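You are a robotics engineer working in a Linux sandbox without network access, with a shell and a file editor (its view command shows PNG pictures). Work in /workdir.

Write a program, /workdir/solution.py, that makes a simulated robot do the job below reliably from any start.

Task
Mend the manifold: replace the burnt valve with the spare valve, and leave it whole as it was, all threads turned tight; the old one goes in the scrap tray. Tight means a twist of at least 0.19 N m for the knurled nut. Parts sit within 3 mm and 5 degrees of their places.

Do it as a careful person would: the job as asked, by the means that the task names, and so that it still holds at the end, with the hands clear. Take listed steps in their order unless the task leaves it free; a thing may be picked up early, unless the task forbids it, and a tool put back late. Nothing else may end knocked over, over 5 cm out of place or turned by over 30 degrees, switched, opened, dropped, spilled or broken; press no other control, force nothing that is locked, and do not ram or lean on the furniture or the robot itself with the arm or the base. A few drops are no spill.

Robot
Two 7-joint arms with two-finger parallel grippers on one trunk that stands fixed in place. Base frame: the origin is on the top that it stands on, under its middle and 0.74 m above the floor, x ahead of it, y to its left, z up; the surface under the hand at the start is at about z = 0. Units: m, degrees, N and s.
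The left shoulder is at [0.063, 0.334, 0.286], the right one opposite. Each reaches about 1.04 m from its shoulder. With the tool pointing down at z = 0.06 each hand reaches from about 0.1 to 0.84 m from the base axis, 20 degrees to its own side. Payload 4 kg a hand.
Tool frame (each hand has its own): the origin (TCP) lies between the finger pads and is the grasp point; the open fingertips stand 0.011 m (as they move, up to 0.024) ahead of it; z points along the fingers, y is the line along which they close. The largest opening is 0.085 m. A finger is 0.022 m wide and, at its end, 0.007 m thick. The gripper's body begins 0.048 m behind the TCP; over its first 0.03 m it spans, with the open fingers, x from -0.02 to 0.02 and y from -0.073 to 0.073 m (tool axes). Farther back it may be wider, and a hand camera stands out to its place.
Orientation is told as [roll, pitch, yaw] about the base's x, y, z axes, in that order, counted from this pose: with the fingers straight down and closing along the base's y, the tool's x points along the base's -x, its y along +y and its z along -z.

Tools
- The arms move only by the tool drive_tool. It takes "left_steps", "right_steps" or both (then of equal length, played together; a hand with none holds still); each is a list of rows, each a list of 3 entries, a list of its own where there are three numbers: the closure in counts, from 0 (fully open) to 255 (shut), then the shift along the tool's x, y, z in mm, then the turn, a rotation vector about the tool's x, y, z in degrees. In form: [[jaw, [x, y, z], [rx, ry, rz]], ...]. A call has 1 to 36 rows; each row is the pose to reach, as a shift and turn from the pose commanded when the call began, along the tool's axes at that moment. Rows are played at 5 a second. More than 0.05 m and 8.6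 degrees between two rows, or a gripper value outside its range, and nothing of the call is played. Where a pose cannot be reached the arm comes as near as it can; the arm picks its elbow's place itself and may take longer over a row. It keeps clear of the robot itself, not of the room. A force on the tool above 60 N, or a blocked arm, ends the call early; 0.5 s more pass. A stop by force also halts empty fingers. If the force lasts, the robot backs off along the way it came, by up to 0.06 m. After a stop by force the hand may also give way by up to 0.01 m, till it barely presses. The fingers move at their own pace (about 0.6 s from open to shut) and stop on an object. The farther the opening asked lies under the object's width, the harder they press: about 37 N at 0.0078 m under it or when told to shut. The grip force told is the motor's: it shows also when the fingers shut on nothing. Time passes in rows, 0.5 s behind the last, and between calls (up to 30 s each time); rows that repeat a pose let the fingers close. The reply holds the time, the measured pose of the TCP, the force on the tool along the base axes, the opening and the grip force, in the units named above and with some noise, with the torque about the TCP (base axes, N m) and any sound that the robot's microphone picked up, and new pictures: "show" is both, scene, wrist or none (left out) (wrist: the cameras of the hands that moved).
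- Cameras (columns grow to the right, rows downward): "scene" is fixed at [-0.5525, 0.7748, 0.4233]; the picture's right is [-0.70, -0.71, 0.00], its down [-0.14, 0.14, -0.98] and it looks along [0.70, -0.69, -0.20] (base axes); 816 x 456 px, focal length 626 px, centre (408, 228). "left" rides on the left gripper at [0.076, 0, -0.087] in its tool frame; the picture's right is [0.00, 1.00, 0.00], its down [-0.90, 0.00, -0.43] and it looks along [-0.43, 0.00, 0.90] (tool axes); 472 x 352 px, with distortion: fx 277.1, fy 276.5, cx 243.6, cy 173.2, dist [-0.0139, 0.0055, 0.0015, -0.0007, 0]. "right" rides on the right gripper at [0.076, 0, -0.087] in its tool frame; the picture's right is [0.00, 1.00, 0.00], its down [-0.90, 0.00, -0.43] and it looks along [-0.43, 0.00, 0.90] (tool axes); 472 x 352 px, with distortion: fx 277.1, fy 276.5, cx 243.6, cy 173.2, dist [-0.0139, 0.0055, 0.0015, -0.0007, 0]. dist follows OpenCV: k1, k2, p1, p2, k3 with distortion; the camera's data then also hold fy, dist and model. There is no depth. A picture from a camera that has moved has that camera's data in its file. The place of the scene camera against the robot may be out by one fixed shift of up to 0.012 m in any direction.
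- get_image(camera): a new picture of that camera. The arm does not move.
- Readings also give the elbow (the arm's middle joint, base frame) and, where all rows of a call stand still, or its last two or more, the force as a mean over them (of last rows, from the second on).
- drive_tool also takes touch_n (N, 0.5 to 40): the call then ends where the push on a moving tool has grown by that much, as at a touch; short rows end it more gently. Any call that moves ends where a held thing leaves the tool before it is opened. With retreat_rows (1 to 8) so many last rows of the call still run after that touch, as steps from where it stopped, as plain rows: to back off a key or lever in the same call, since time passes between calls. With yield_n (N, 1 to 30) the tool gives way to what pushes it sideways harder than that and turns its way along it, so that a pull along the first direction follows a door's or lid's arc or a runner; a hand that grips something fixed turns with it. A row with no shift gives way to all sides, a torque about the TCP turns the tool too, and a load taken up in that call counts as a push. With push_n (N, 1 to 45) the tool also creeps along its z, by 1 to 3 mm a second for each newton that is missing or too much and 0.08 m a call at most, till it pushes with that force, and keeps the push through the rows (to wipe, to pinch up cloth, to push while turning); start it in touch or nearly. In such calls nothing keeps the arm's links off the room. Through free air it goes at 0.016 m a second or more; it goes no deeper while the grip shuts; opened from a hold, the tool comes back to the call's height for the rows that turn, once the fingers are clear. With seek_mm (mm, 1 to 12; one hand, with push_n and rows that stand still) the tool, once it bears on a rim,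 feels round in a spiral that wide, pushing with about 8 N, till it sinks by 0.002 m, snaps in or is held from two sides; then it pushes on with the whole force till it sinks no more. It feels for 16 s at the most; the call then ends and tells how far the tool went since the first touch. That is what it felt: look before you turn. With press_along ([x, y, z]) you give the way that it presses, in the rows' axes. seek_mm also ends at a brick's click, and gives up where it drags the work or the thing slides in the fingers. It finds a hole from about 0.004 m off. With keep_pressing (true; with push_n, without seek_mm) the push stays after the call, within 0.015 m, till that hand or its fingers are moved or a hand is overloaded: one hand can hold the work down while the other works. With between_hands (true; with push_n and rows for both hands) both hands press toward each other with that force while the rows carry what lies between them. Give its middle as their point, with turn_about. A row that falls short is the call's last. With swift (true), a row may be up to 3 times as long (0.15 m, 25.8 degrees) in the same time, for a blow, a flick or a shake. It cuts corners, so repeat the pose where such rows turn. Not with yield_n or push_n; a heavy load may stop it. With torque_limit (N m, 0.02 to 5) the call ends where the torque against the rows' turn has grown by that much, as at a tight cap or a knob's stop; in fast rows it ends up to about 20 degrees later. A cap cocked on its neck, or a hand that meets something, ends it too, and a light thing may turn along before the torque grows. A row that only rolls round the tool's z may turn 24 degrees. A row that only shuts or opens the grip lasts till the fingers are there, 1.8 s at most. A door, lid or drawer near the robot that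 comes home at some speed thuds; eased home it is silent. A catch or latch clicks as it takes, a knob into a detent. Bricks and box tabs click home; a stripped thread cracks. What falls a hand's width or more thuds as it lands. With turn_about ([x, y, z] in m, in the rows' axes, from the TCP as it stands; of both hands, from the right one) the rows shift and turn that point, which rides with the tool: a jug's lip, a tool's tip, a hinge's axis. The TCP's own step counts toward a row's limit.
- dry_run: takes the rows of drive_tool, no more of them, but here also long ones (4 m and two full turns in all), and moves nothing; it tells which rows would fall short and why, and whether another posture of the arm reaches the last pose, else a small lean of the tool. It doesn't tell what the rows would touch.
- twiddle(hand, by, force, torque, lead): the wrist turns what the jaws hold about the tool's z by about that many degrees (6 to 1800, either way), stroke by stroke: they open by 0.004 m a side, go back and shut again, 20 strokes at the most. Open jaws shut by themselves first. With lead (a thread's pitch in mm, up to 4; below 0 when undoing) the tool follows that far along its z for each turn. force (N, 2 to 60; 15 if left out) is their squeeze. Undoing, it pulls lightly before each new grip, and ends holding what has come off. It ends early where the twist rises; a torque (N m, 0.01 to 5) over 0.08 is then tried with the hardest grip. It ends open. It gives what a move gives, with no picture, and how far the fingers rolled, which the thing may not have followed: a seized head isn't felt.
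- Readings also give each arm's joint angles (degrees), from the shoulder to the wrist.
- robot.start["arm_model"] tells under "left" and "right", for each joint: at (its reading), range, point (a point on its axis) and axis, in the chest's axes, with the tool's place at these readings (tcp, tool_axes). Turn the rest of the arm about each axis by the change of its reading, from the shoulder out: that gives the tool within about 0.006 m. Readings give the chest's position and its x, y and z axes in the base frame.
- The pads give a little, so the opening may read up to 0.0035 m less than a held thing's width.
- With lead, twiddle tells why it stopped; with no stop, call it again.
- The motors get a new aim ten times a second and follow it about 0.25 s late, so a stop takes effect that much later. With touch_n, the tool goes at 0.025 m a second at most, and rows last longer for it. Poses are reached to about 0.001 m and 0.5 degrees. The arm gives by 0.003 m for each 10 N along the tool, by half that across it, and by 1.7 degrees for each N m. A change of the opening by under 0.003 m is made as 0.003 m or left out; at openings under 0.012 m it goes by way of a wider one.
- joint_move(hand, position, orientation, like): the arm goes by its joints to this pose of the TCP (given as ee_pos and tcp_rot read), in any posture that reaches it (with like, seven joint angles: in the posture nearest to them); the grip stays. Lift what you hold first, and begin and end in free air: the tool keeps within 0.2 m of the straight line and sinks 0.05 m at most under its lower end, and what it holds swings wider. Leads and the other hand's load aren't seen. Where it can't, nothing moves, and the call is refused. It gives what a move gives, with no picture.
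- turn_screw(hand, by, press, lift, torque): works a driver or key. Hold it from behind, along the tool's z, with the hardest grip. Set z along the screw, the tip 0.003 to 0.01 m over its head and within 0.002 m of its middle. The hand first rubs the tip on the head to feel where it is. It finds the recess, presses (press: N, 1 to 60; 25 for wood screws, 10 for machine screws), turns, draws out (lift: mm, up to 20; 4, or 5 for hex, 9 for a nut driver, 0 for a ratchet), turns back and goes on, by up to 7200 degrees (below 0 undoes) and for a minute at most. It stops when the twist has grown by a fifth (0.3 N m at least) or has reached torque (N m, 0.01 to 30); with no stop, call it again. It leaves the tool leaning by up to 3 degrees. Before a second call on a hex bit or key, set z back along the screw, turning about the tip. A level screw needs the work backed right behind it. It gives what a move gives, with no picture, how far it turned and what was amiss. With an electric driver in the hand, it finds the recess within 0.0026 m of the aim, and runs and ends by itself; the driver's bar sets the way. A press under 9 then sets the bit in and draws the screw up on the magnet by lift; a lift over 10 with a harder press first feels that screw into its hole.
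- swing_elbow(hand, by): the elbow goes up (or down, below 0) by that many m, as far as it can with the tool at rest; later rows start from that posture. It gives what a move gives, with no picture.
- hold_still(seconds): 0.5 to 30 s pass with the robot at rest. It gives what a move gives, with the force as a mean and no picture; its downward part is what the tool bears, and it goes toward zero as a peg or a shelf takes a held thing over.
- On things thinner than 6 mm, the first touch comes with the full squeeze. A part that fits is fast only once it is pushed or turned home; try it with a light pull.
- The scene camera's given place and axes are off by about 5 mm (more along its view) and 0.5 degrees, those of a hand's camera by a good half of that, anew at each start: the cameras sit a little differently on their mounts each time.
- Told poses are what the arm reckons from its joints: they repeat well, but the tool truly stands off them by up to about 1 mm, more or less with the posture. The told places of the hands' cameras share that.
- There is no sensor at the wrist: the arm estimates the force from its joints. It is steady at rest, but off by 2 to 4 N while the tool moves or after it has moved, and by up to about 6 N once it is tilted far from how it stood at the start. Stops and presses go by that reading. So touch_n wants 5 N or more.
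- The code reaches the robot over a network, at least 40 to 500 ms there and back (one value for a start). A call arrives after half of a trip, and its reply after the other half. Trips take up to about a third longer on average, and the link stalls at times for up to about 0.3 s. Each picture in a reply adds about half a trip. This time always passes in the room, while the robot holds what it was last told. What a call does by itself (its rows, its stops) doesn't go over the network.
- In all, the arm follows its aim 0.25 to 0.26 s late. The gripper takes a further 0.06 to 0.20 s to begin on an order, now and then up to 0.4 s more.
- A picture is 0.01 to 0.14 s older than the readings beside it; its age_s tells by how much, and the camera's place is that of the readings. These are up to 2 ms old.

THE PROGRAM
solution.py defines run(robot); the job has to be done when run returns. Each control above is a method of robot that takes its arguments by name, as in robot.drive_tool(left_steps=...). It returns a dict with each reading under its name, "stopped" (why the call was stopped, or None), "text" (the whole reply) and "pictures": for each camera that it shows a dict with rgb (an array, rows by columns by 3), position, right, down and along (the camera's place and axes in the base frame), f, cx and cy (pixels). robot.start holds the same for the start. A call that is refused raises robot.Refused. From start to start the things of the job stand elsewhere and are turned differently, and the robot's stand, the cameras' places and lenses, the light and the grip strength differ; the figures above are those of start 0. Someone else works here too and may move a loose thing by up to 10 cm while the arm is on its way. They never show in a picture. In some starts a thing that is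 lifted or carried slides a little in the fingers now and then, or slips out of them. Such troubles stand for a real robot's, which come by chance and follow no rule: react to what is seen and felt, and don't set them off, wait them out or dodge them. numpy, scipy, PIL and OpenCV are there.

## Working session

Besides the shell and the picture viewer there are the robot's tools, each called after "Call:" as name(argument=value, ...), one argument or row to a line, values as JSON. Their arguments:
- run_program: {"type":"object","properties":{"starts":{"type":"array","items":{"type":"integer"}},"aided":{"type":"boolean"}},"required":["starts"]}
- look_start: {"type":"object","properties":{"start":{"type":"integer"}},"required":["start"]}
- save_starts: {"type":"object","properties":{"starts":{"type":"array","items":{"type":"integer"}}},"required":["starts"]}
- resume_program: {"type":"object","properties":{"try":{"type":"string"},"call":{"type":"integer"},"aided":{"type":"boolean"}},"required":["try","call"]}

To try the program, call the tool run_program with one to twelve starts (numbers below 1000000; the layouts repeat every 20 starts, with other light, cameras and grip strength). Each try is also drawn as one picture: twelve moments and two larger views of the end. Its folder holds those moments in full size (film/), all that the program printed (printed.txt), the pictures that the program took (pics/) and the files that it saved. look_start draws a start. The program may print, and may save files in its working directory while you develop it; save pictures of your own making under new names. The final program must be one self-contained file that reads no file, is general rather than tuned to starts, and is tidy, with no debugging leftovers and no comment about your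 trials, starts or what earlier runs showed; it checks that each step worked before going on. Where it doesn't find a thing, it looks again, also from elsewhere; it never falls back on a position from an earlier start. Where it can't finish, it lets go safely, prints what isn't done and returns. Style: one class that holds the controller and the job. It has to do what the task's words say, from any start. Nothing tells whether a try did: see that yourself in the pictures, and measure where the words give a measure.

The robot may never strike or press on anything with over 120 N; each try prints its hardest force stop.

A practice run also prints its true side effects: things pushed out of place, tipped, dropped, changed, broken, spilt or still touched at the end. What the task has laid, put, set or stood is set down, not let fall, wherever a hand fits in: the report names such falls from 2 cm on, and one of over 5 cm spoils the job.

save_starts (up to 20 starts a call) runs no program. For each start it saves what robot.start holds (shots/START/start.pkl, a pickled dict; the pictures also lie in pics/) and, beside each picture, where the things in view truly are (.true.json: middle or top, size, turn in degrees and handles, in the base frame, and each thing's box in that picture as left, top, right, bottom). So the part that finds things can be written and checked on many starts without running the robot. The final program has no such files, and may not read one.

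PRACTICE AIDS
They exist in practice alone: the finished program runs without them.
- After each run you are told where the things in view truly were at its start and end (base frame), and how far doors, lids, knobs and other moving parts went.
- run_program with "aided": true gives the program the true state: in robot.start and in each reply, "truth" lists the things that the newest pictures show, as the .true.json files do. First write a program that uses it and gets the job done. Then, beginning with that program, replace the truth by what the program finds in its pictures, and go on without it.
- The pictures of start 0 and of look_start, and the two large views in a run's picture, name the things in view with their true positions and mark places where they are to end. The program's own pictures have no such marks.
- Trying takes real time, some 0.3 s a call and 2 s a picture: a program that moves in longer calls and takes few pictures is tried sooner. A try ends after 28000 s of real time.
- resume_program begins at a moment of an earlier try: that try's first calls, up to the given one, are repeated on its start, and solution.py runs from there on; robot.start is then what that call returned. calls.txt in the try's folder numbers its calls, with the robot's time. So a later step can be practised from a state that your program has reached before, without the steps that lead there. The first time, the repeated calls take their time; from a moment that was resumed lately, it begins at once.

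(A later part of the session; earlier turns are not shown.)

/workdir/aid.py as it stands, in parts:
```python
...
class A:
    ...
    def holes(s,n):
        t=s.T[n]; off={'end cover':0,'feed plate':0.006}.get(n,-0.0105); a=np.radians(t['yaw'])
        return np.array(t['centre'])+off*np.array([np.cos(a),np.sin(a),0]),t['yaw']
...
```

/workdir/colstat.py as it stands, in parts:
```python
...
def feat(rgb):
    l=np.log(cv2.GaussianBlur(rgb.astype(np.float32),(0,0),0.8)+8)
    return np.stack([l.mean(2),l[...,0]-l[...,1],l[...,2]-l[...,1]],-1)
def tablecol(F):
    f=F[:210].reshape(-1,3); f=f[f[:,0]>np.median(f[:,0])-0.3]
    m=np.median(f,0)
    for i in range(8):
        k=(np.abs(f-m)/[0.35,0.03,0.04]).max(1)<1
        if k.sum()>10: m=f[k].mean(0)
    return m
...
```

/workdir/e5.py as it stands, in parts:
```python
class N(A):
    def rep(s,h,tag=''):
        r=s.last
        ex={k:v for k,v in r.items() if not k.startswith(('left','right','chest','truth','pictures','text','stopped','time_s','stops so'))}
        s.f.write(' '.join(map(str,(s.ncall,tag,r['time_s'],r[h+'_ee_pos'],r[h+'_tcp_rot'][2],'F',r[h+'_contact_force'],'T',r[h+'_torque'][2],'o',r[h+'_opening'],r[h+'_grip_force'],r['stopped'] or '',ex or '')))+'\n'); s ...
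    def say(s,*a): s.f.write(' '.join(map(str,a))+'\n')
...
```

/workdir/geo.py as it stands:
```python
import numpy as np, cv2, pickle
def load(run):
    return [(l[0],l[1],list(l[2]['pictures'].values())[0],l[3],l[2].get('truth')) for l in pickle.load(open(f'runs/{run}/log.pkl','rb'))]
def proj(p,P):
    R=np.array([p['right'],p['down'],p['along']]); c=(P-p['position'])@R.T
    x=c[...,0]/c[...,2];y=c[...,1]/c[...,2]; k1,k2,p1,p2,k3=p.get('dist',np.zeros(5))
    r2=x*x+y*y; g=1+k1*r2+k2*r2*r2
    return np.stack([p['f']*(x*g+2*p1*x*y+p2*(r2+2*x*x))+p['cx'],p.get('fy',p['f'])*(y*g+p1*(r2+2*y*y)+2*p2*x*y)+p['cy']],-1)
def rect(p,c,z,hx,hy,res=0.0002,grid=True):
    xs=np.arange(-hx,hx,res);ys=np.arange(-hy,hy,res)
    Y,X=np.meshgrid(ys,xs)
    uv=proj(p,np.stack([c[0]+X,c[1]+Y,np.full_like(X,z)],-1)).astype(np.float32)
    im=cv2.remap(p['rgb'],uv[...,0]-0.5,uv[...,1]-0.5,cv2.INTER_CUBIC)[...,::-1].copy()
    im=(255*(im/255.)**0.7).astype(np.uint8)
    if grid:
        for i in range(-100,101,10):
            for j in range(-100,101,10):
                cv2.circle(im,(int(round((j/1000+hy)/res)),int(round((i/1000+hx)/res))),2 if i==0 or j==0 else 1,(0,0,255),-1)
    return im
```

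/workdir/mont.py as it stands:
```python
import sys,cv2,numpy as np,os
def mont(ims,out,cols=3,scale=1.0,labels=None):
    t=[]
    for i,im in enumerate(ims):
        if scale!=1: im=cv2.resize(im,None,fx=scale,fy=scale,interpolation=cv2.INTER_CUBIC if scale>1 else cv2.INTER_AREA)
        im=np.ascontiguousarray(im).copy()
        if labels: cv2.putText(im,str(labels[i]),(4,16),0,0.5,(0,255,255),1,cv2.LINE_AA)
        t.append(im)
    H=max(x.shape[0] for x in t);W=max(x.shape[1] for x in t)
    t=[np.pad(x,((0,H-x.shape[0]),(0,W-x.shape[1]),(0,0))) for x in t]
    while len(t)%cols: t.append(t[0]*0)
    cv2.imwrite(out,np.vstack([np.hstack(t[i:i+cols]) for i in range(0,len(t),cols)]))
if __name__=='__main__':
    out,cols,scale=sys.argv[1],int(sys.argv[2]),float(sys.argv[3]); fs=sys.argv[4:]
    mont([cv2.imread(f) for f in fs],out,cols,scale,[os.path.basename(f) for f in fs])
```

```bash
cd /workdir; cat > c2.py <<'EOF'
from geo import *; from mont import mont
exec(open('colstat.py').read().split("D=coll")[0].split('import collections')[1])
ims=[];lab=[]
sel=[('008_start10',3),('008_start12',3),('008_start6',3),('008_start3',3),('008_start17',3),('008_start9',3),('007_start1',65),('007_start1',20),('007_start1',69),('007_start1',57)]
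L5=load('005_start0'); print([(i,l[0]) for i,l in enumerate(L5)])
for run,i in sel:
    p=load(run)[i][2]; F=feat(p['rgb']); m=tablecol(F); G=cv2.GaussianBlur(F-m,(0,0),1.0)
    ims.append(cv2.applyColorMap(np.clip(128+(G[...,2]-0.6*G[...,1])*128/0.2,0,255).astype(np.uint8),cv2.COLORMAP_TURBO)); lab.append(run)
    g=np.hypot(cv2.Sobel(G[...,0],-1,1,0),cv2.Sobel(G[...,0],-1,0,1))/8
    ims.append(cv2.applyColorMap(np.clip(g*255/0.04,0,255).astype(np.uint8),cv2.COLORMAP_TURBO)); lab.append('grad')
mont(ims,'v/a.png',4,0.95,lab)
EOF
python3 c2.py
```

```text
[(0, 'cover'), (1, 'pre0'), (2, 'grip0'), (3, 'lift0'), (4, 'over0'), (5, 'down0'), (6, 'rods0'), (7, 'pre1'), (8, 'grip1'), (9, 'lift1'), (10, 'over1'), (11, 'down1'), (12, 'rods1'), (13, 'pre2'), (14, 'grip2'), (15, 'lift2'), (16, 'over2'), (17, 'down2'), (18, 'rods2'), (19, 'pre3'), (20, 'grip3'), (21, 'lift3'), (22, 'over3'), (23, 'down3'), (24, 'rods3'), (25, 'rods'), (26, 'rods'), (27, 'rods'), (28, 'all')]
```

View /workdir/v/a.png

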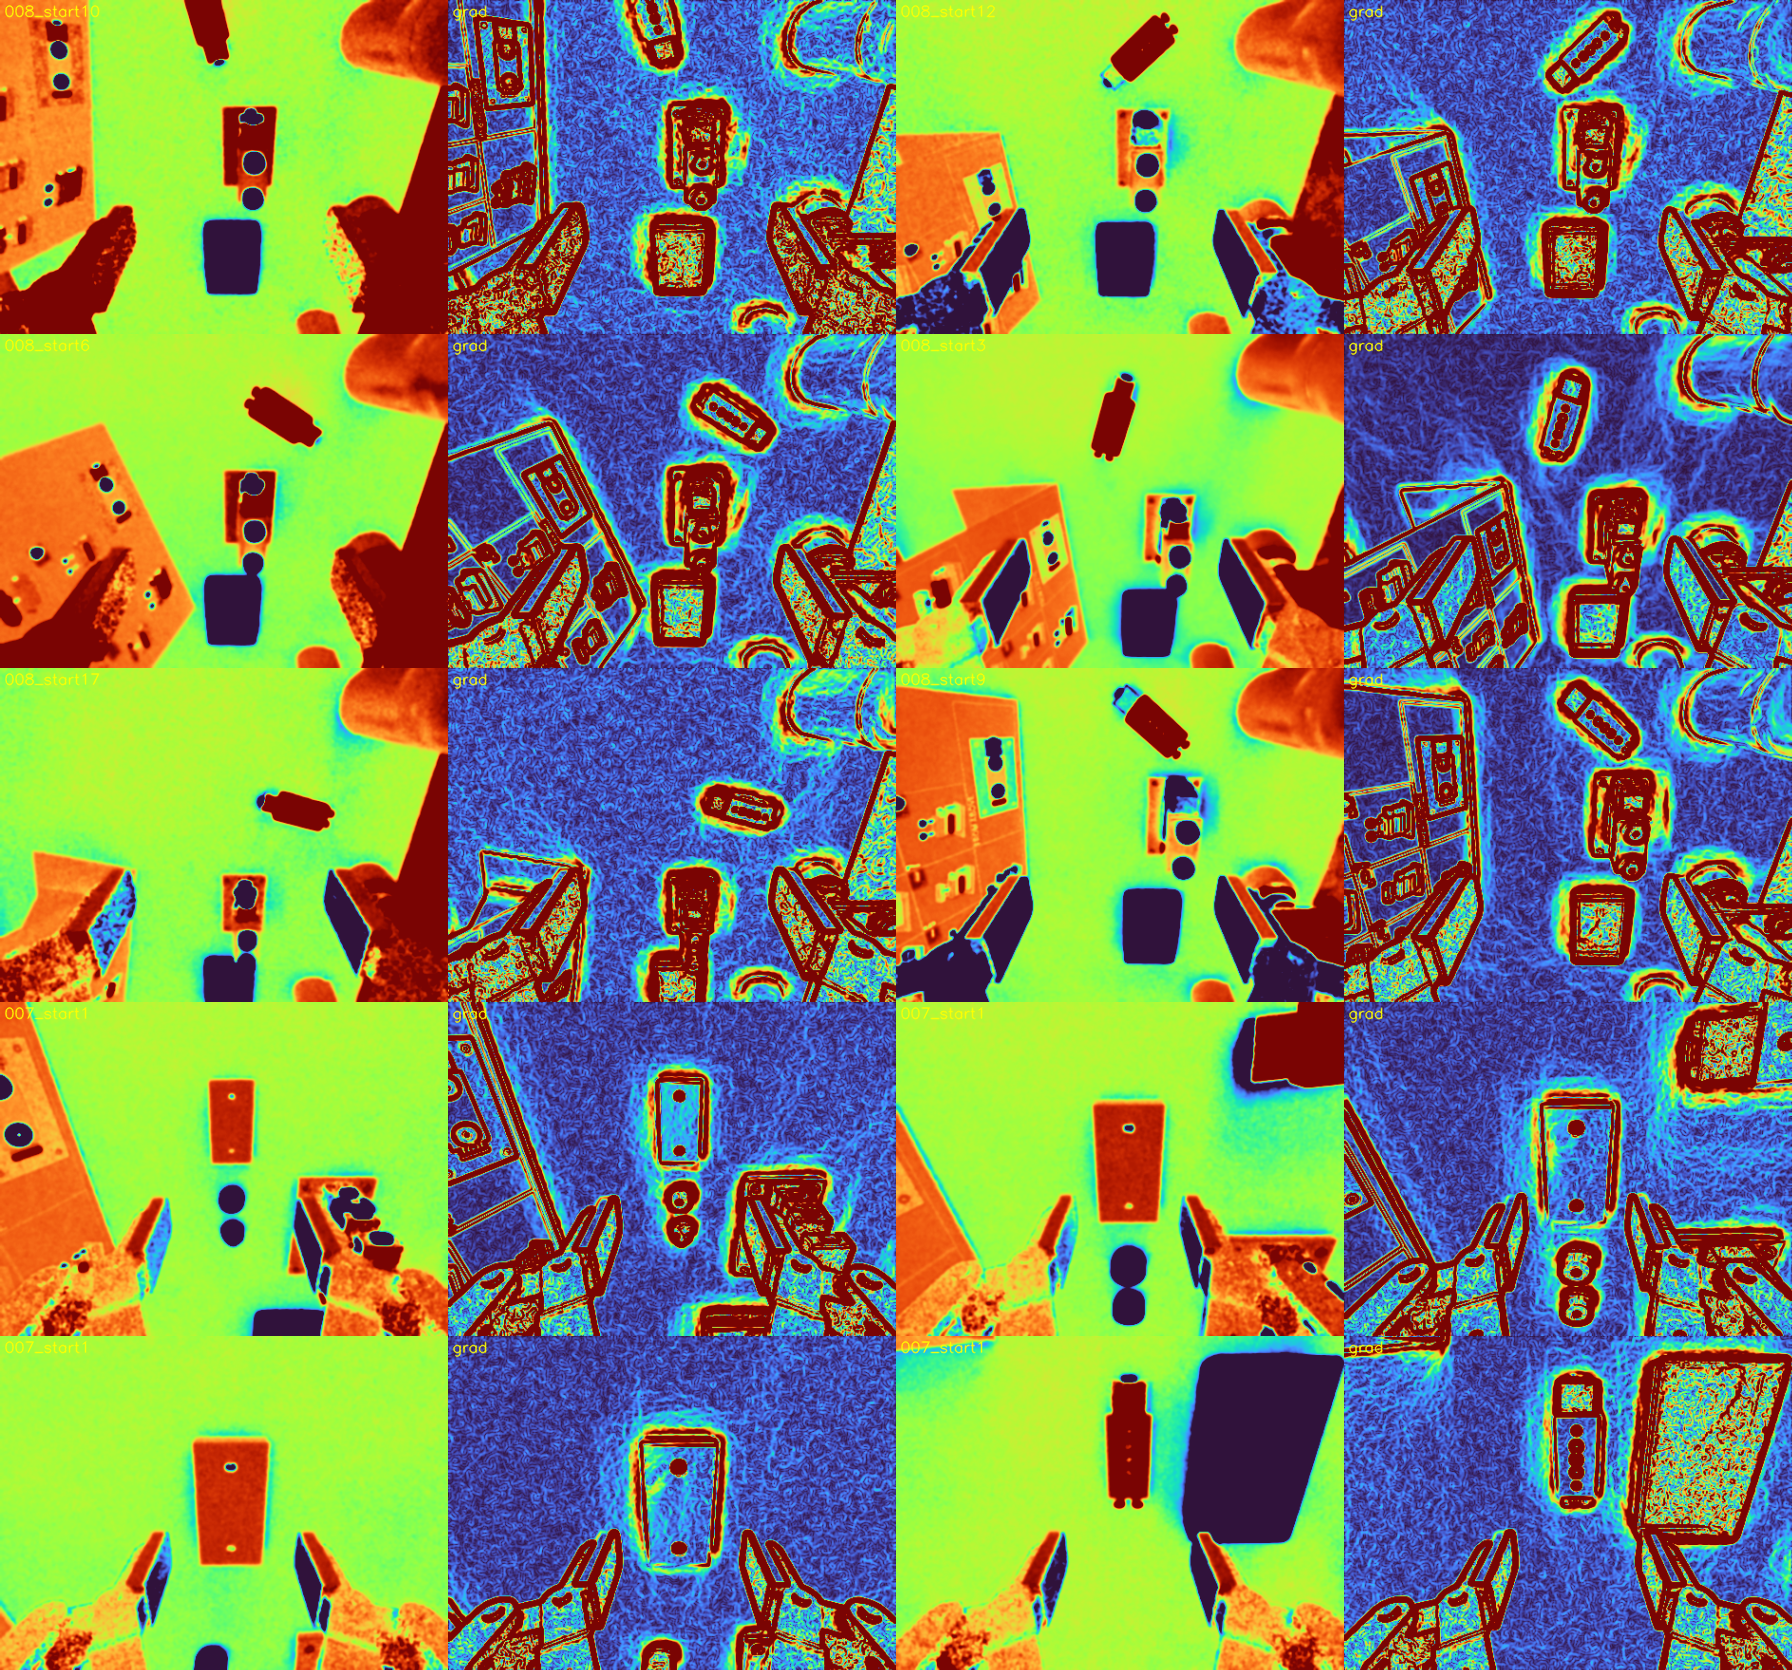

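```bash
mkdir -p /workdir/src; cd /workdir; cat > src/a_head.py <<'EOF'
"""Mends the valve manifold: takes the stack apart, swaps the burnt valve for the spare, and rebuilds it.

Poses are 4 x 4 matrices in the base frame. A hand's frame has its origin at the TCP, z pointing back up
the fingers and the camera on its -x side. A plate's frame has its origin on its underside, midway between
the rod holes, and x pointing to its fittings. Lengths are in metres and angles in degrees.
"""
from itertools import product
from types import SimpleNamespace as Record

import cv2
import numpy as np
from numpy.linalg import inv, norm
from scipy.optimize import least_squares
from scipy.spatial.transform import Rotation

TOOL_AXES = np.diag([-1.0, 1.0, -1.0])
TABLE, GREY, DARK, BLUE, GREEN, BROWN, BRASS, RED, HIDDEN = range(9)

ROD_OFFSET = 0.028
ROD_TIP = 0.124
STACK_FOOT = 0.028
PLATE_PITCH = 0.017
COVER_TOP = 0.112
NUT_HEIGHT = 0.017
TRAY_FLOOR = 0.004
STACK = ("lower valve", "burnt valve", "feed plate", "grey valve", "end cover")


def pose(xyz=(0.0, 0.0, 0.0), yaw=0.0, pitch=0.0, roll=0.0):
    frame = np.eye(4)
    frame[:3, :3] = Rotation.from_euler("xyz", [roll, pitch, yaw], degrees=True).as_matrix()
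    frame[:3, 3] = xyz
    return frame


def twist(vector):
    """The pose of a shift followed by a rotation vector."""
    frame = pose(vector[:3])
    frame[:3, :3] = Rotation.from_rotvec(vector[3:], degrees=True).as_matrix()
    return frame


def turn_of(frame):
    return Rotation.from_matrix(frame[:3, :3]).as_rotvec(degrees=True)


def heading(frame):
    return np.degrees(np.arctan2(-frame[0, 1], frame[1, 1]))


def tilt(frame):
    return np.degrees(np.arccos(np.clip(frame[2, 2], -1, 1)))


def wrapped(angle):
    return (angle + 180) % 360 - 180


def placed(frame, points):
    return points @ frame[:3, :3].T + frame[:3, 3]


def block(x0, x1, half_width, z0, z1, colour, y=0.0, sharp=True):
    outline = [(x0, y - half_width), (x1, y - half_width), (x1, y + half_width), (x0, y + half_width)]
    return Record(outline=np.array(outline), z0=z0, z1=z1, colour=colour, sharp=sharp)


def disc(x, radius, z0, z1, colour, y=0.0, sharp=True):
    angles = np.linspace(0, 2 * np.pi, 20, endpoint=False)
    outline = np.stack([x + radius * np.cos(angles), y + radius * np.sin(angles)], axis=1)
    return Record(outline=outline, z0=z0, z1=z1, colour=colour, sharp=sharp)


def moved(prisms, x, z):
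    return [Record(**{**vars(p), "outline": p.outline + (x, 0), "z0": p.z0 + z, "z1": p.z1 + z}) for p in prisms]


def plate(colour, coil=None, fittings=()):
    """A plate of the stack as prisms, its body first. Prisms without height are holes."""
    top = 0.016
    prisms = [block(-0.042, 0.042, 0.021, 0, top, colour)]
    prisms += [disc(x, 0.00375, z, z, None) for x in (-ROD_OFFSET, ROD_OFFSET) for z in (0, top)]
    if fittings:
        prisms += [disc(x, 0.00575, top, top + 0.0005, DARK) for x in (-0.0133, 0, 0.0133)]
        prisms += [block(0.042, 0.054, 0.005, 0.003, 0.013, None, y, sharp=False) for y in fittings]
    if coil:
        prisms += [block(-0.072, -0.042, 0.0165, 0.001, 0.015, coil),
                   block(-0.075, -0.072, 0.006, 0.005, 0.011, None, sharp=False)]
    return prisms


SHAPES = {
    "lower valve": plate(GREY, DARK, (-0.009, 0.009)),
    "grey valve": plate(GREY, DARK, (-0.009, 0.009)),
    "spare valve": plate(BLUE, DARK, (-0.009, 0.009)),
    "burnt valve": plate(BROWN, BROWN, (-0.009, 0.009)),
    "feed plate": plate(GREEN, None, (0.0,)),
    "end cover": plate(GREY),
    "nut": [disc(0, 0.0133, 0.006, NUT_HEIGHT, BRASS), disc(0, 0.007, 0, 0.006, BRASS),
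            disc(0, 0.0036, NUT_HEIGHT, NUT_HEIGHT, None), disc(0, 0.0036, 0, 0, None)],
    "tray": [block(-0.09, 0.09, 0.055, 0, 0.03, RED)],
}
SHAPES["manifold"] = (
    [block(-0.075, 0.075, 0.045, 0, 0.006, GREY), block(-0.042, 0.042, 0.021, 0.006, STACK_FOOT, DARK)]
    + [p for level, name in enumerate(STACK) for p in moved(SHAPES[name], 0, STACK_FOOT + level * PLATE_PITCH)]
    + [p for x in (-ROD_OFFSET, ROD_OFFSET) for p in moved(SHAPES["nut"], x, COVER_TOP)])
EOF
cat > src/c_vision.py <<'EOF'
    # ------------------------------------------------------------------ models

    @staticmethod
    def build_model(prisms):
        """Samples a shape's edges and faces, and keeps its solids as half-spaces."""
        up = np.array([0.0, 0.0, 1.0])
        edges, faces, solids = [], [], []
        for prism in prisms:
            corners = np.pad(prism.outline, ((0, 0), (0, 1)))
            sides = np.roll(corners, -1, axis=0) - corners
            lengths = norm(sides, axis=1)
            tangents = sides / lengths[:, None]
            outward = np.cross(tangents, up)
            solid = prism.z1 > prism.z0
            offsets = (outward * corners).sum(axis=1)
            for corner, side, length, tangent, out in zip(corners, sides, lengths, tangents, outward):
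                count = max(1, round(length / 0.003))
                for point in corner + side * (np.arange(count)[:, None] + 0.5) / count:
                    if prism.sharp:
                        edges.append((point + prism.z1 * up, tangent, up, out if solid else -up))
                    if prism.sharp and prism.z1 - prism.z0 > 0.002:
                        edges.append((point + prism.z0 * up, tangent, -up, out))
                    if prism.colour and prism.z1 - prism.z0 > 0.005:
                        faces += [(*point[:2], z, *out, prism.colour)
                                  for z in np.linspace(prism.z0, prism.z1, 4)[1:3]]
            if solid:
                solids.append((np.vstack([outward, up, -up]), np.r_[offsets, prism.z1, -prism.z0]))
            if prism.colour:
                low, high = corners.min(axis=0), corners.max(axis=0)
                counts = np.clip(np.round((high - low) / 0.006), 3, 14)
                grid = product(*[low[i] + (high - low)[i] * (np.arange(counts[i]) + 0.5) / counts[i] for i in (0, 1)])
                for x, y in grid:
                    if (outward @ (x, y, 0) < offsets - 0.0015).all():
                        faces += [(x, y, prism.z1, *up, prism.colour), (x, y, prism.z0, *-up, prism.colour)]
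        faces = np.array(faces)
        for hole in (p for p in prisms if p.z0 == p.z1):
            middle = np.r_[hole.outline.mean(axis=0), hole.z0]
            faces = faces[norm(faces[:, :3] - middle, axis=1) > 0.005]
        corners = np.array([(*xy, z) for p in prisms for xy in p.outline for z in (p.z0, p.z1)])
        return Record(edges=np.array(edges), points=faces[:, :3], normals=faces[:, 3:6],
                      colours=faces[:, 6].astype(int), solids=solids, corners=corners)

    @staticmethod
    def unobstructed(model, points, eye):
        """Which points of a model the model itself does not hide from an eye given in its frame."""
        seen = np.ones(len(points), bool)
        for normals, offsets in model.solids:
            outside = points @ normals.T - offsets + 0.0001
            rate = (eye - points) @ normals.T
            crossing = -outside / np.where(np.abs(rate) < 1e-12, 1e-12, rate)
            enter = np.where(rate < 0, crossing, 0).max(axis=1)
            leave = np.where(rate >= 0, crossing, 1).min(axis=1)
            seen &= np.maximum(enter, 0) >= leave
        return seen

    # ------------------------------------------------------------------ pictures

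    def make_view(self, side, reply):
        """A hand camera's picture, with every pixel sorted by its colour against the table's."""
        picture = reply["pictures"][side]
        camera = pose(picture["position"])
        camera[:3, :3] = Rotation.from_matrix(
            np.transpose([picture["right"], picture["down"], picture["along"]])).as_matrix()
        view = Record(side=side, camera=camera, hand=self.pose_in(reply, side), lens=picture)
        rgb = np.asarray(picture["rgb"], np.float32)
        logs = np.log(cv2.GaussianBlur(rgb, (0, 0), 0.8) + 8)
        tint = np.dstack([logs.mean(axis=2), logs[..., 0] - logs[..., 1], logs[..., 2] - logs[..., 1]])
        fingers = self.finger_mask(view, reply[side + "_opening"], rgb.shape[:2])
        table = self.table_tint(view, tint, fingers)
        light, red, blue = np.moveaxis(tint - table, 2, 0)
        cool = cv2.GaussianBlur(blue - 0.6 * red, (0, 0), 1.0)
        view.labels = np.select(
            [fingers, red > 0.9, blue - red > 0.9, (red < -0.6) & (blue < -0.1), light < -1.6,
             blue < -0.85, cool < -0.2, cool > 0.05, light > -1.1],
            [HIDDEN, RED, BLUE, GREEN, DARK, BRASS, BROWN, GREY, TABLE], DARK).astype(np.uint8)
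        balanced = cv2.GaussianBlur(rgb, (0, 0), 0.6) / np.exp(table[0] + [table[1], 0, table[2]]).astype(np.float32)
        view.tone = balanced @ np.float32([[1 / 3, 1, -0.6], [1 / 3, -1, -0.6], [1 / 3, 0, 1.2]])
        return view

    def finger_mask(self, view, opening, shape):
        mask = np.zeros(shape, np.uint8)
        inner, outer = opening / 2 - 0.0005, opening / 2 + 0.012
        for sign in (-1, 1):
            pad = [(x, sign * y, z) for x, y, z in product((-0.013, 0.013), (inner, outer), (-0.025, 0.016))]
            links = [(x, sign * y, z) for x in (-0.02, 0.02)
                     for y, z in ((inner + 0.004, 0.016), (outer + 0.006, 0.0), (0.075, 0.035), (0.075, 0.07), (0.01, 0.06))]
            for piece in (pad, links):
                pixels = self.project(view, placed(view.hand, np.array(piece)))
                cv2.fillConvexPoly(mask, cv2.convexHull(np.round(pixels).astype(np.int32)), 1)
        return cv2.dilate(mask, np.ones((5, 5), np.uint8)) > 0

    def table_tint(self, view, tint, fingers):
        """The table's brightness and tint in this picture: the commonest ones where the table must be."""
        estimate = self.tints.get(view.side)
        if estimate is None:
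            ground = np.array(list(product(np.arange(0.1, 0.36, 0.005), np.arange(-0.7, 0.7, 0.005), [0.0])))
            pixels = self.project(view, ground)
            usable = self.sample(~fingers, pixels, False)
            estimate = np.median([self.sample(tint[..., i], pixels, 0)[usable] for i in range(3)], axis=1)
        values = tint[~fingers][::7]
        for _ in range(6):
            alike = (np.abs(values - estimate) < (0.5, 0.03, 0.04)).all(axis=1)
            if alike.sum() > 300:
                estimate = np.median(values[alike], axis=0)
        self.tints.setdefault(view.side, estimate)
        return estimate

    def project(self, view, points, mount=None):
        camera = view.camera @ (self.mounts[view.side] if mount is None else mount)
        x, y, z = np.moveaxis((points - camera[:3, 3]) @ camera[:3, :3], -1, 0)
        x, y = (np.clip(value / np.maximum(z, 1e-4), -3, 3) for value in (x, y))
        lens = view.lens
        k1, k2, p1, p2, k3 = lens.get("dist", np.zeros(5))
        r2 = np.minimum(x * x + y * y, 2)
        gain = 1 + r2 * (k1 + r2 * (k2 + r2 * k3))
        column = lens["f"] * (x * gain + 2 * p1 * x * y + p2 * (r2 + 2 * x * x)) + lens["cx"]
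        row = lens.get("fy", lens["f"]) * (y * gain + p1 * (r2 + 2 * y * y) + 2 * p2 * x * y) + lens["cy"]
        return np.stack([column, row], axis=-1) - 0.5

    @staticmethod
    def sample(image, pixels, outside):
        column, row = np.moveaxis(np.round(pixels).astype(int), -1, 0)
        inside = (column >= 0) & (column < image.shape[1]) & (row >= 0) & (row < image.shape[0])
        return np.where(inside, image[row * inside, column * inside], outside)

    def eye(self, view, frame):
        return (inv(frame) @ view.camera @ self.mounts[view.side])[:3, 3]

    # ------------------------------------------------------------------ fitting models to pictures

    def match_edges(self, view, model, frame, reach):
        """For each visible point of the model's outline, the nearest strong edge across it."""
        eye = self.eye(view, frame)
        points, tangents, first, second = np.moveaxis(model.edges, 1, 0)
        outline = (((eye - points) * first).sum(axis=1) > 0) != (((eye - points) * second).sum(axis=1) > 0)
        outline &= self.sample(view.labels, self.project(view, placed(frame, points)), HIDDEN) != HIDDEN
        outline[outline] = self.unobstructed(model, points[outline], eye)
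        if not outline.any():
            return None
        points = points[outline]
        pixels = self.project(view, placed(frame, points))
        along = self.project(view, placed(frame, points + 0.0005 * tangents[outline])) - pixels
        along /= norm(along, axis=1, keepdims=True) + 1e-9
        across = along[:, ::-1] * (1, -1)
        steps = np.arange(-reach - 1, reach + 1.1, 0.5)
        lines = pixels[:, None] + across[:, None] * steps[:, None]
        profile = sum(cv2.remap(view.tone, np.float32(lines + k * along[:, None]), None, cv2.INTER_LINEAR,
                                borderMode=cv2.BORDER_REPLICATE) for k in (-0.8, 0, 0.8)) / 3
        slope = norm(profile[:, 2:] - profile[:, :-2], axis=2)
        before, here, after = slope[:, :-2], slope[:, 1:-1], slope[:, 2:]
        peaks = np.where((here >= before) & (here > after), here, 0)
        best = np.arange(len(points)), np.argmax(peaks * np.exp(-(steps[2:-2] / reach) ** 2), axis=1)
        bend = np.minimum(before[best] - 2 * here[best] + after[best], -1e-9)
        offsets = steps[2:-2][best[1]] + np.clip(0.25 * (before[best] - after[best]) / bend, -0.25, 0.25)
        weights = np.clip((peaks[best] - 0.02) / 0.06, 0, 1)
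        return Record(view=view, points=points, across=across, offsets=offsets, weights=weights,
                      targets=pixels + across * offsets[:, None])

    def fit(self, views, name, frame, slack, reaches=(6, 4, 2.5, 2), calibrate=False):
        """Moves a model until its outline lies on the pictures' edges; gives its pose and the share that fits.

        slack is how far the pose may be out along and about its own axes. With calibrate, the
        camera's seat on its mount is fitted as well.
        """
        model, side = self.models[name], views[0].side
        scale = np.r_[slack, np.repeat([0.004, 0.5], 3) * calibrate]
        free = scale > 0
        mount = self.mounts[side]

        def unpack(values):
            change = np.zeros(12)
            change[free] = values * scale[free]
            return frame @ twist(change[:6]), mount @ twist(change[6:])

        def misfit(values, matches, soft):
            trial, seat = unpack(values)
            errors = np.concatenate([
                ((self.project(m.view, placed(trial, m.points), seat) - m.targets) * m.across).sum(axis=1)
                for m in matches])
            weights = np.concatenate([m.weights for m in matches])
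            return np.r_[np.sign(errors) * np.sqrt(weights * np.log1p((errors / soft) ** 2)), values]

        values, fitted = np.zeros(free.sum()), frame
        for reach in (*reaches, None):
            matches = [m for m in (self.match_edges(view, model, fitted, reach or 2) for view in views) if m]
            if not matches:
                return fitted, 0.0
            if reach:
                values = least_squares(misfit, values, args=(matches, reach / 4), xtol=1e-3, ftol=1e-4).x
                fitted, self.mounts[side] = unpack(values)
        return fitted, np.concatenate([(np.abs(m.offsets) < 1) & (m.weights > 0.2) for m in matches]).mean()

    def colour_match(self, view, name, frame):
        """The share of a model's visible surface that has its colour in the picture."""
        model, eye = self.models[name], self.eye(view, frame)
        facing = ((eye - model.points) * model.normals).sum(axis=1) > 0.4 * norm(eye - model.points, axis=1)
        facing &= self.unobstructed(model, model.points, eye)
        labels = self.sample(view.labels, self.project(view, placed(frame, model.points[facing])), HIDDEN)
        seen = labels != HIDDEN
        return (labels == model.colours[facing])[seen].mean() if seen.sum() > 0.5 * len(seen) else 0.0
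EOF
cat > tv.py <<'EOF'
import pickle,time,sys
from mont import mont
src=open('src/a_head.py').read()+'''
class V:
    def __init__(self):
        self.tints={}; self.mounts={s:np.eye(4) for s in('left','right')}
        self.models={n:self.build_model(p) for n,p in SHAPES.items()}
    @staticmethod
    def pose_in(reply, side):
        roll, pitch, yaw = reply[side + "_tcp_rot"]
        return pose(reply[side + "_ee_pos"], yaw, pitch, roll)
'''+open('src/c_vision.py').read()
exec(src)
def views(v,run,side='left'):
    out=[]
    for i,l in enumerate(pickle.load(open(f'runs/{run}/log.pkl','rb'))):
        if l[1]!=side: continue
        r=dict(l[3]); r['pictures']=l[2]['pictures']
        w=v.make_view(side,r); w.tag=l[0]; w.truth=l[2].get('truth'); w.i=i; out.append(w)
    return out
def tpose(t):
    n=t['name']; off={'end cover':0,'feed plate':0.006,'knurled nut':0,'scrap tray':0}.get(n,-0.0105)
    return pose(t['centre'],t['yaw']+180)@pose((-off,0,-t['size'][2]/2))
PAL=np.uint8([[150,190,210],[160,160,160],[20,20,20],[255,80,0],[0,200,0],[20,70,120],[0,220,255],[0,0,255],[255,0,255]])
def draw(v,w,name,T,z=4,pad=12):
    m=v.match_edges(w,v.models[name],T,2); px=v.project(w,placed(T,m.points))
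    lo=np.maximum(px.min(0)-pad,0).astype(int); hi=(px.max(0)+pad).astype(int)
    im=w.lens['rgb'][lo[1]:hi[1],lo[0]:hi[0],::-1]; im=(255*(im/255.)**0.7).astype(np.uint8)
    im=cv2.resize(im,None,fx=z,fy=z,interpolation=cv2.INTER_CUBIC)
    for p,t,wt in zip(px,m.targets,m.weights):
        q=lambda a:tuple(np.round((a-lo+0.5)*z-0.5).astype(int).tolist())
        if wt>0.2: cv2.line(im,q(p),q(t),(0,255,0),1)
        cv2.circle(im,q(p),1,(0,0,255),-1)
    return im
EOF
cat > t1.py <<'EOF'
exec(open('tv.py').read())
ims=[];lab=[]
for S in (2,3,4,5,6,7,9,10,12,14,16,17):
    v=V(); W=views(v,f'008_start{S}'); cal=[w for w in W if w.tag=='cal']
    c=[t for t in cal[0].truth if t['name']=='end cover'][0]['centre']; M=pose((c[0],c[1],0),90)
    t=time.time()
    T,q=v.fit(cal,'manifold',M@pose((0.002,-0.002,0),2),[.005,.005,0,0,0,4],(12,8,6,4,3,2,2),True)
    m=v.mounts['left']; cam=inv(cal[0].hand)@cal[0].camera
    print(S,np.round((T-M)[:3,3]*1000,2),round(heading(T),2),round(q,2),np.round(cam[:3,:3]@m[:3,3]*1000,2),np.round(turn_of(m),2),round(time.time()-t,2),[round(v.colour_match(w,'manifold',T),2) for w in cal])
    if S==3: ims+=[draw(v,w,'manifold',T) for w in cal[:4]]
    if S in(10,12): lab+=[PAL[w.labels] for w in (W[1],cal[0],W[10],W[9])]
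mont(ims,'v/a.png',2); mont(lab,'v/b.png',4)
EOF
python3 t1.py
```

```text
2 [ 0.84 -0.2   0.  ] 89.83 0.87 [0.86 0.72 6.42] [ 0.5  -0.08  0.09] 0.66 [np.float64(0.71), np.float64(0.93), np.float64(0.81), np.float64(0.85), np.float64(0.92)]
3 [-0.14  0.27  0.  ] 89.44 0.87 [ 3.5   1.41 -2.55] [ 0.02 -0.19  0.32] 0.7 [np.float64(0.7), np.float64(0.93), np.float64(0.87), np.float64(0.89), np.float64(0.93)]
4 [-0.28  0.77  0.  ] 89.84 0.84 [ 0.26 -2.16  3.01] [ 0.09  0.35 -0.01] 0.66 [np.float64(0.49), np.float64(0.81), np.float64(0.86), np.float64(0.87), np.float64(0.81)]
5 [0.29 0.53 0.  ] 89.48 0.86 [ 0.29 -2.54 -4.85] [ 0.38 -0.    0.12] 0.72 [np.float64(0.71), np.float64(0.96), np.float64(0.89), np.float64(0.92), np.float64(0.95)]
6 [ 0.3  -0.39  0.  ] 89.59 0.78 [ 2.16 -0.49 -4.91] [ 0.49 -0.17  0.11] 0.65 [np.float64(0.59), np.float64(0.97), np.float64(0.9), np.float64(0.91), np.float64(0.95)]
7 [-0.02  0.06  0.  ] 89.92 0.82 [ 2.1   0.69 -5.58] [ 0.27 -0.32 -0.11] 0.67 [np.float64(0.53), np.float64(0.86), np.float64(0.88), np.float64(0.89), np.float64(0.84)]
9 [0.26 0.91 0.  ] 90.16 0.89 [1.07 2.49 0.81] [ 0.47 -0.26 -0.12] 0.62 [np.float64(0.58), np.float64(0.77), np.float64(0.78), np.float64(0.78), np.float64(0.77)]
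10 [ 0.62 -0.76  0.  ] 89.98 0.85 [ 2.06  0.82 -0.52] [ 0.26 -0.11  0.03] 0.64 [np.float64(0.77), np.float64(0.93), np.float64(0.88), np.float64(0.94), np.float64(0.9)]Traceback (most recent call last):
  File "/workdir/t1.py", line 11, in <module>
    if S in(10,12): lab+=[PAL[w.labels] for w in (W[1],cal[0],W[10],W[9])]
                                                              ~^^^^
IndexError: list index out of range
```

View /workdir/v/a.png

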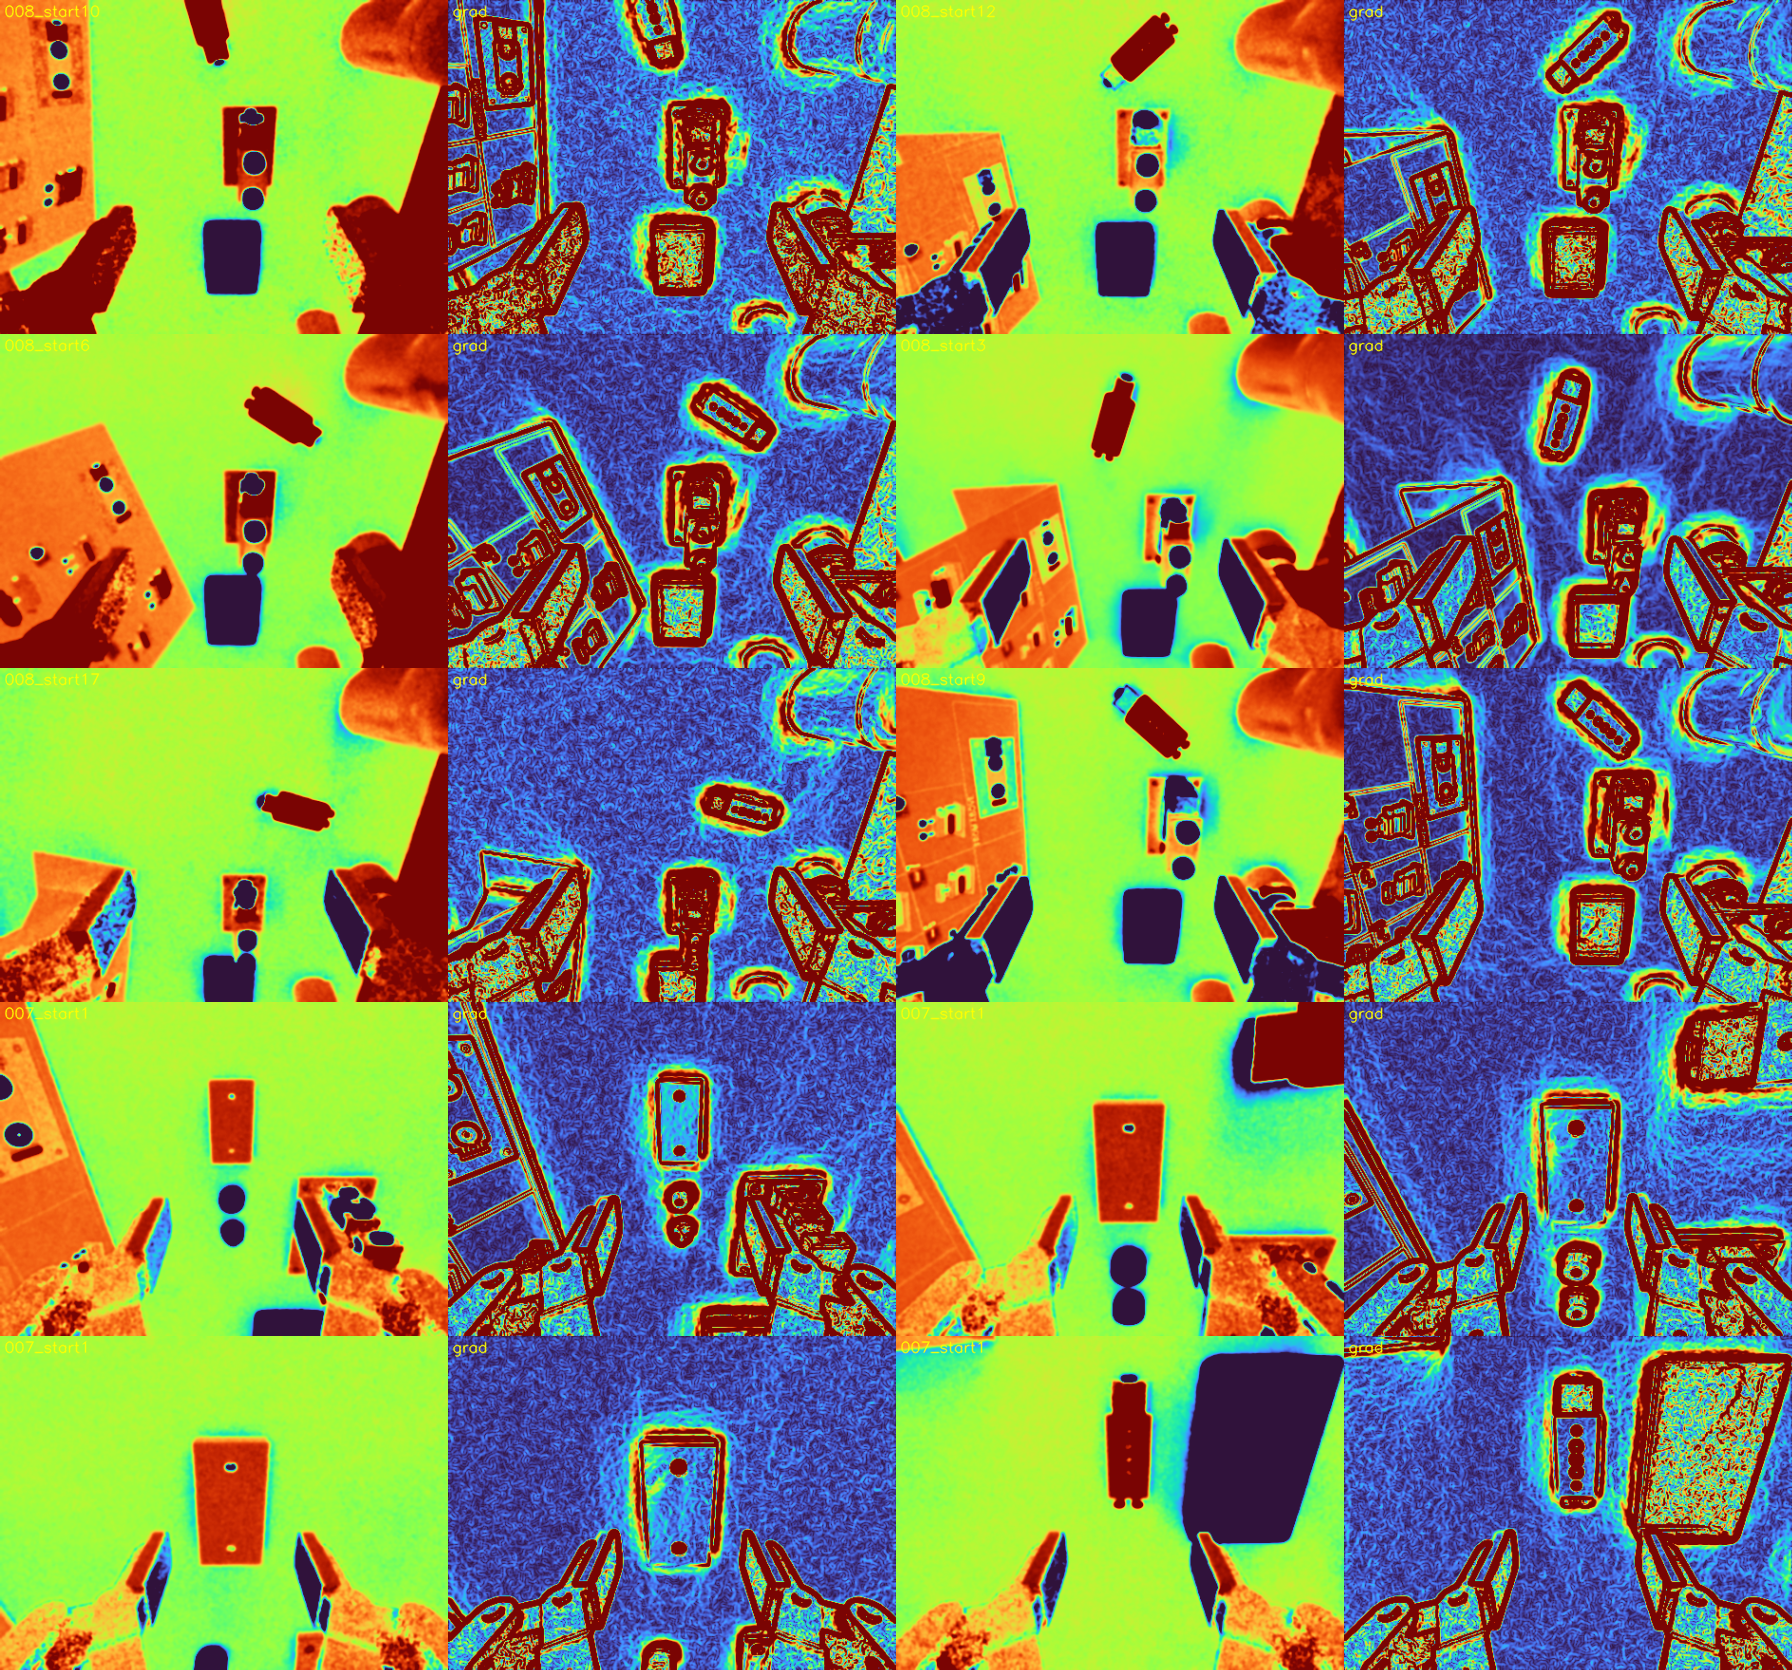

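View /workdir/v/b.png

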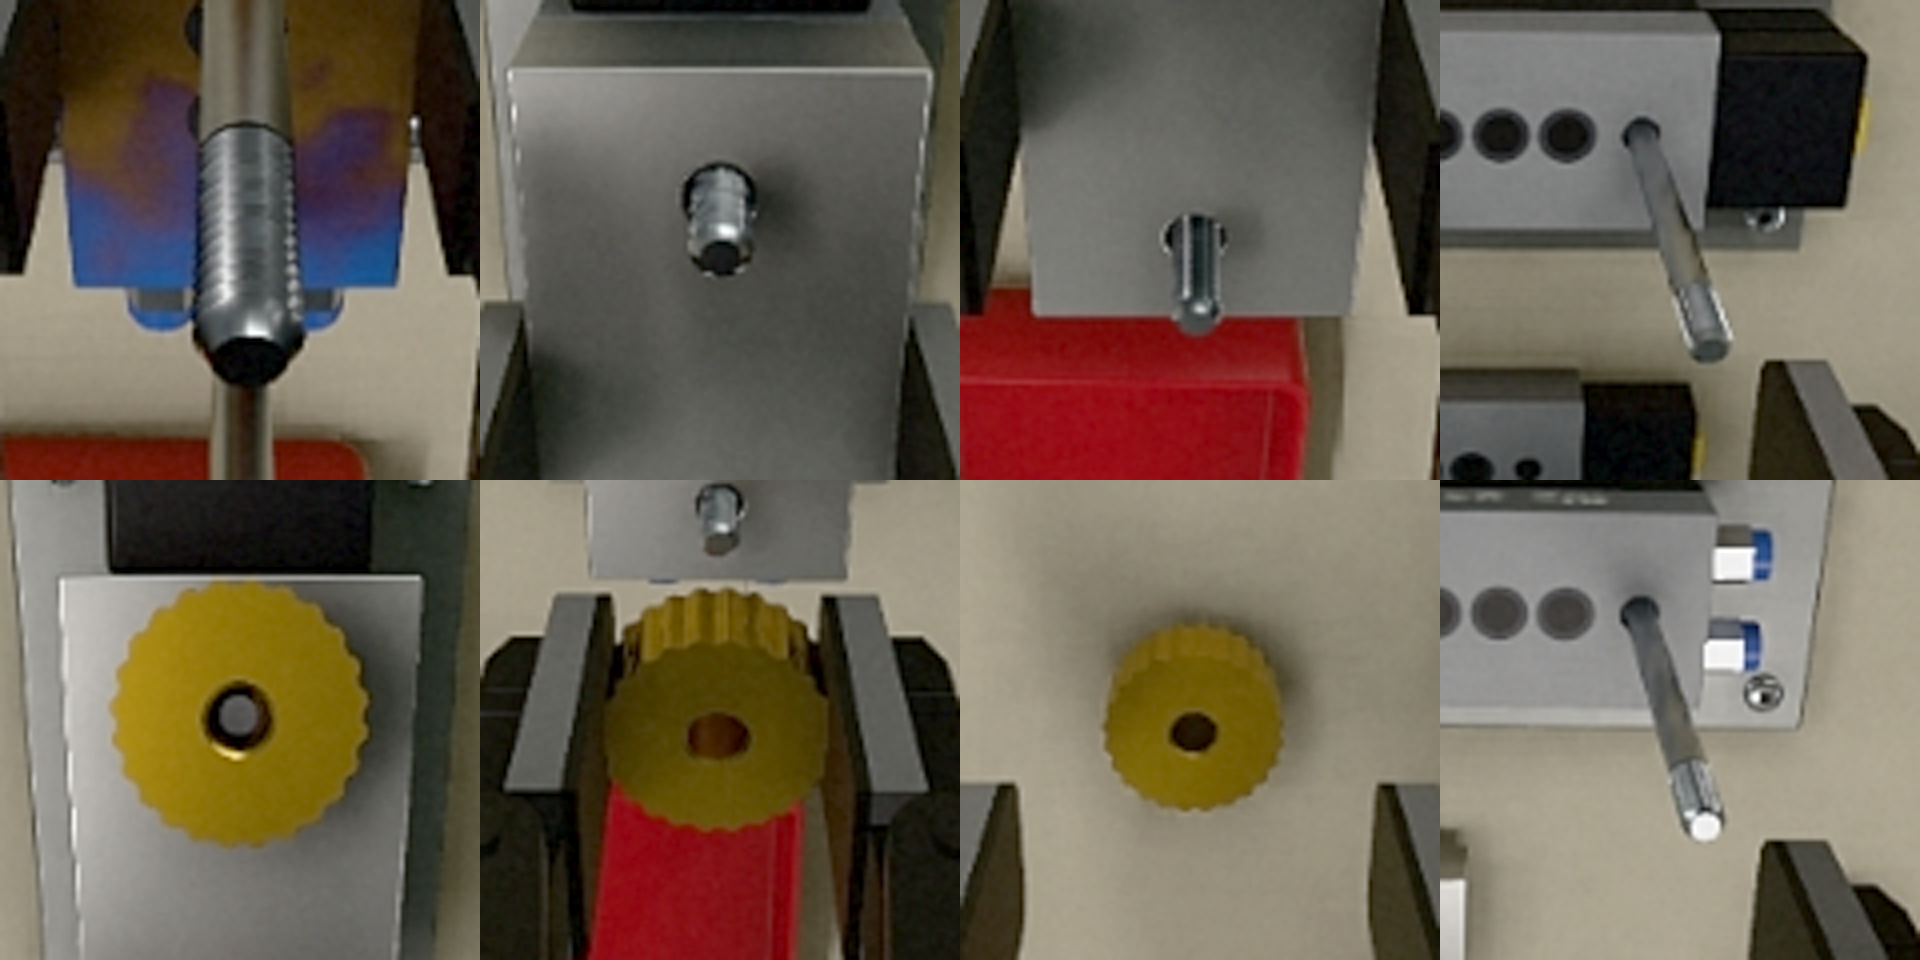

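```bash
cd /workdir; sed -i 's/if S in(10,12)/if S in(9,12)/; s/\[round(v.colour_match(w,.manifold.,T),2) for w in cal\]/""/' t1.py; python3 t1.py | tail -4
```

```text
12 [ 0.85 -0.12  0.  ] 89.22 0.86 [ 1.57  2.07 -0.63] [0.67 0.2  0.24] 0.65 
14 [ 0.29 -0.04  0.  ] 89.73 0.78 [-1.81  0.06 -3.74] [ 0.62 -0.05 -0.07] 0.84 
16 [ 1.32 -0.01  0.  ] 89.72 0.82 [ 0.59  4.92 -2.24] [ 0.4  -0.25  0.46] 0.69 
17 [ 1.16 -0.18  0.  ] 90.01 0.78 [ 4.61 -0.47 -0.49] [ 0.44  0.42 -0.15] 0.73 
```

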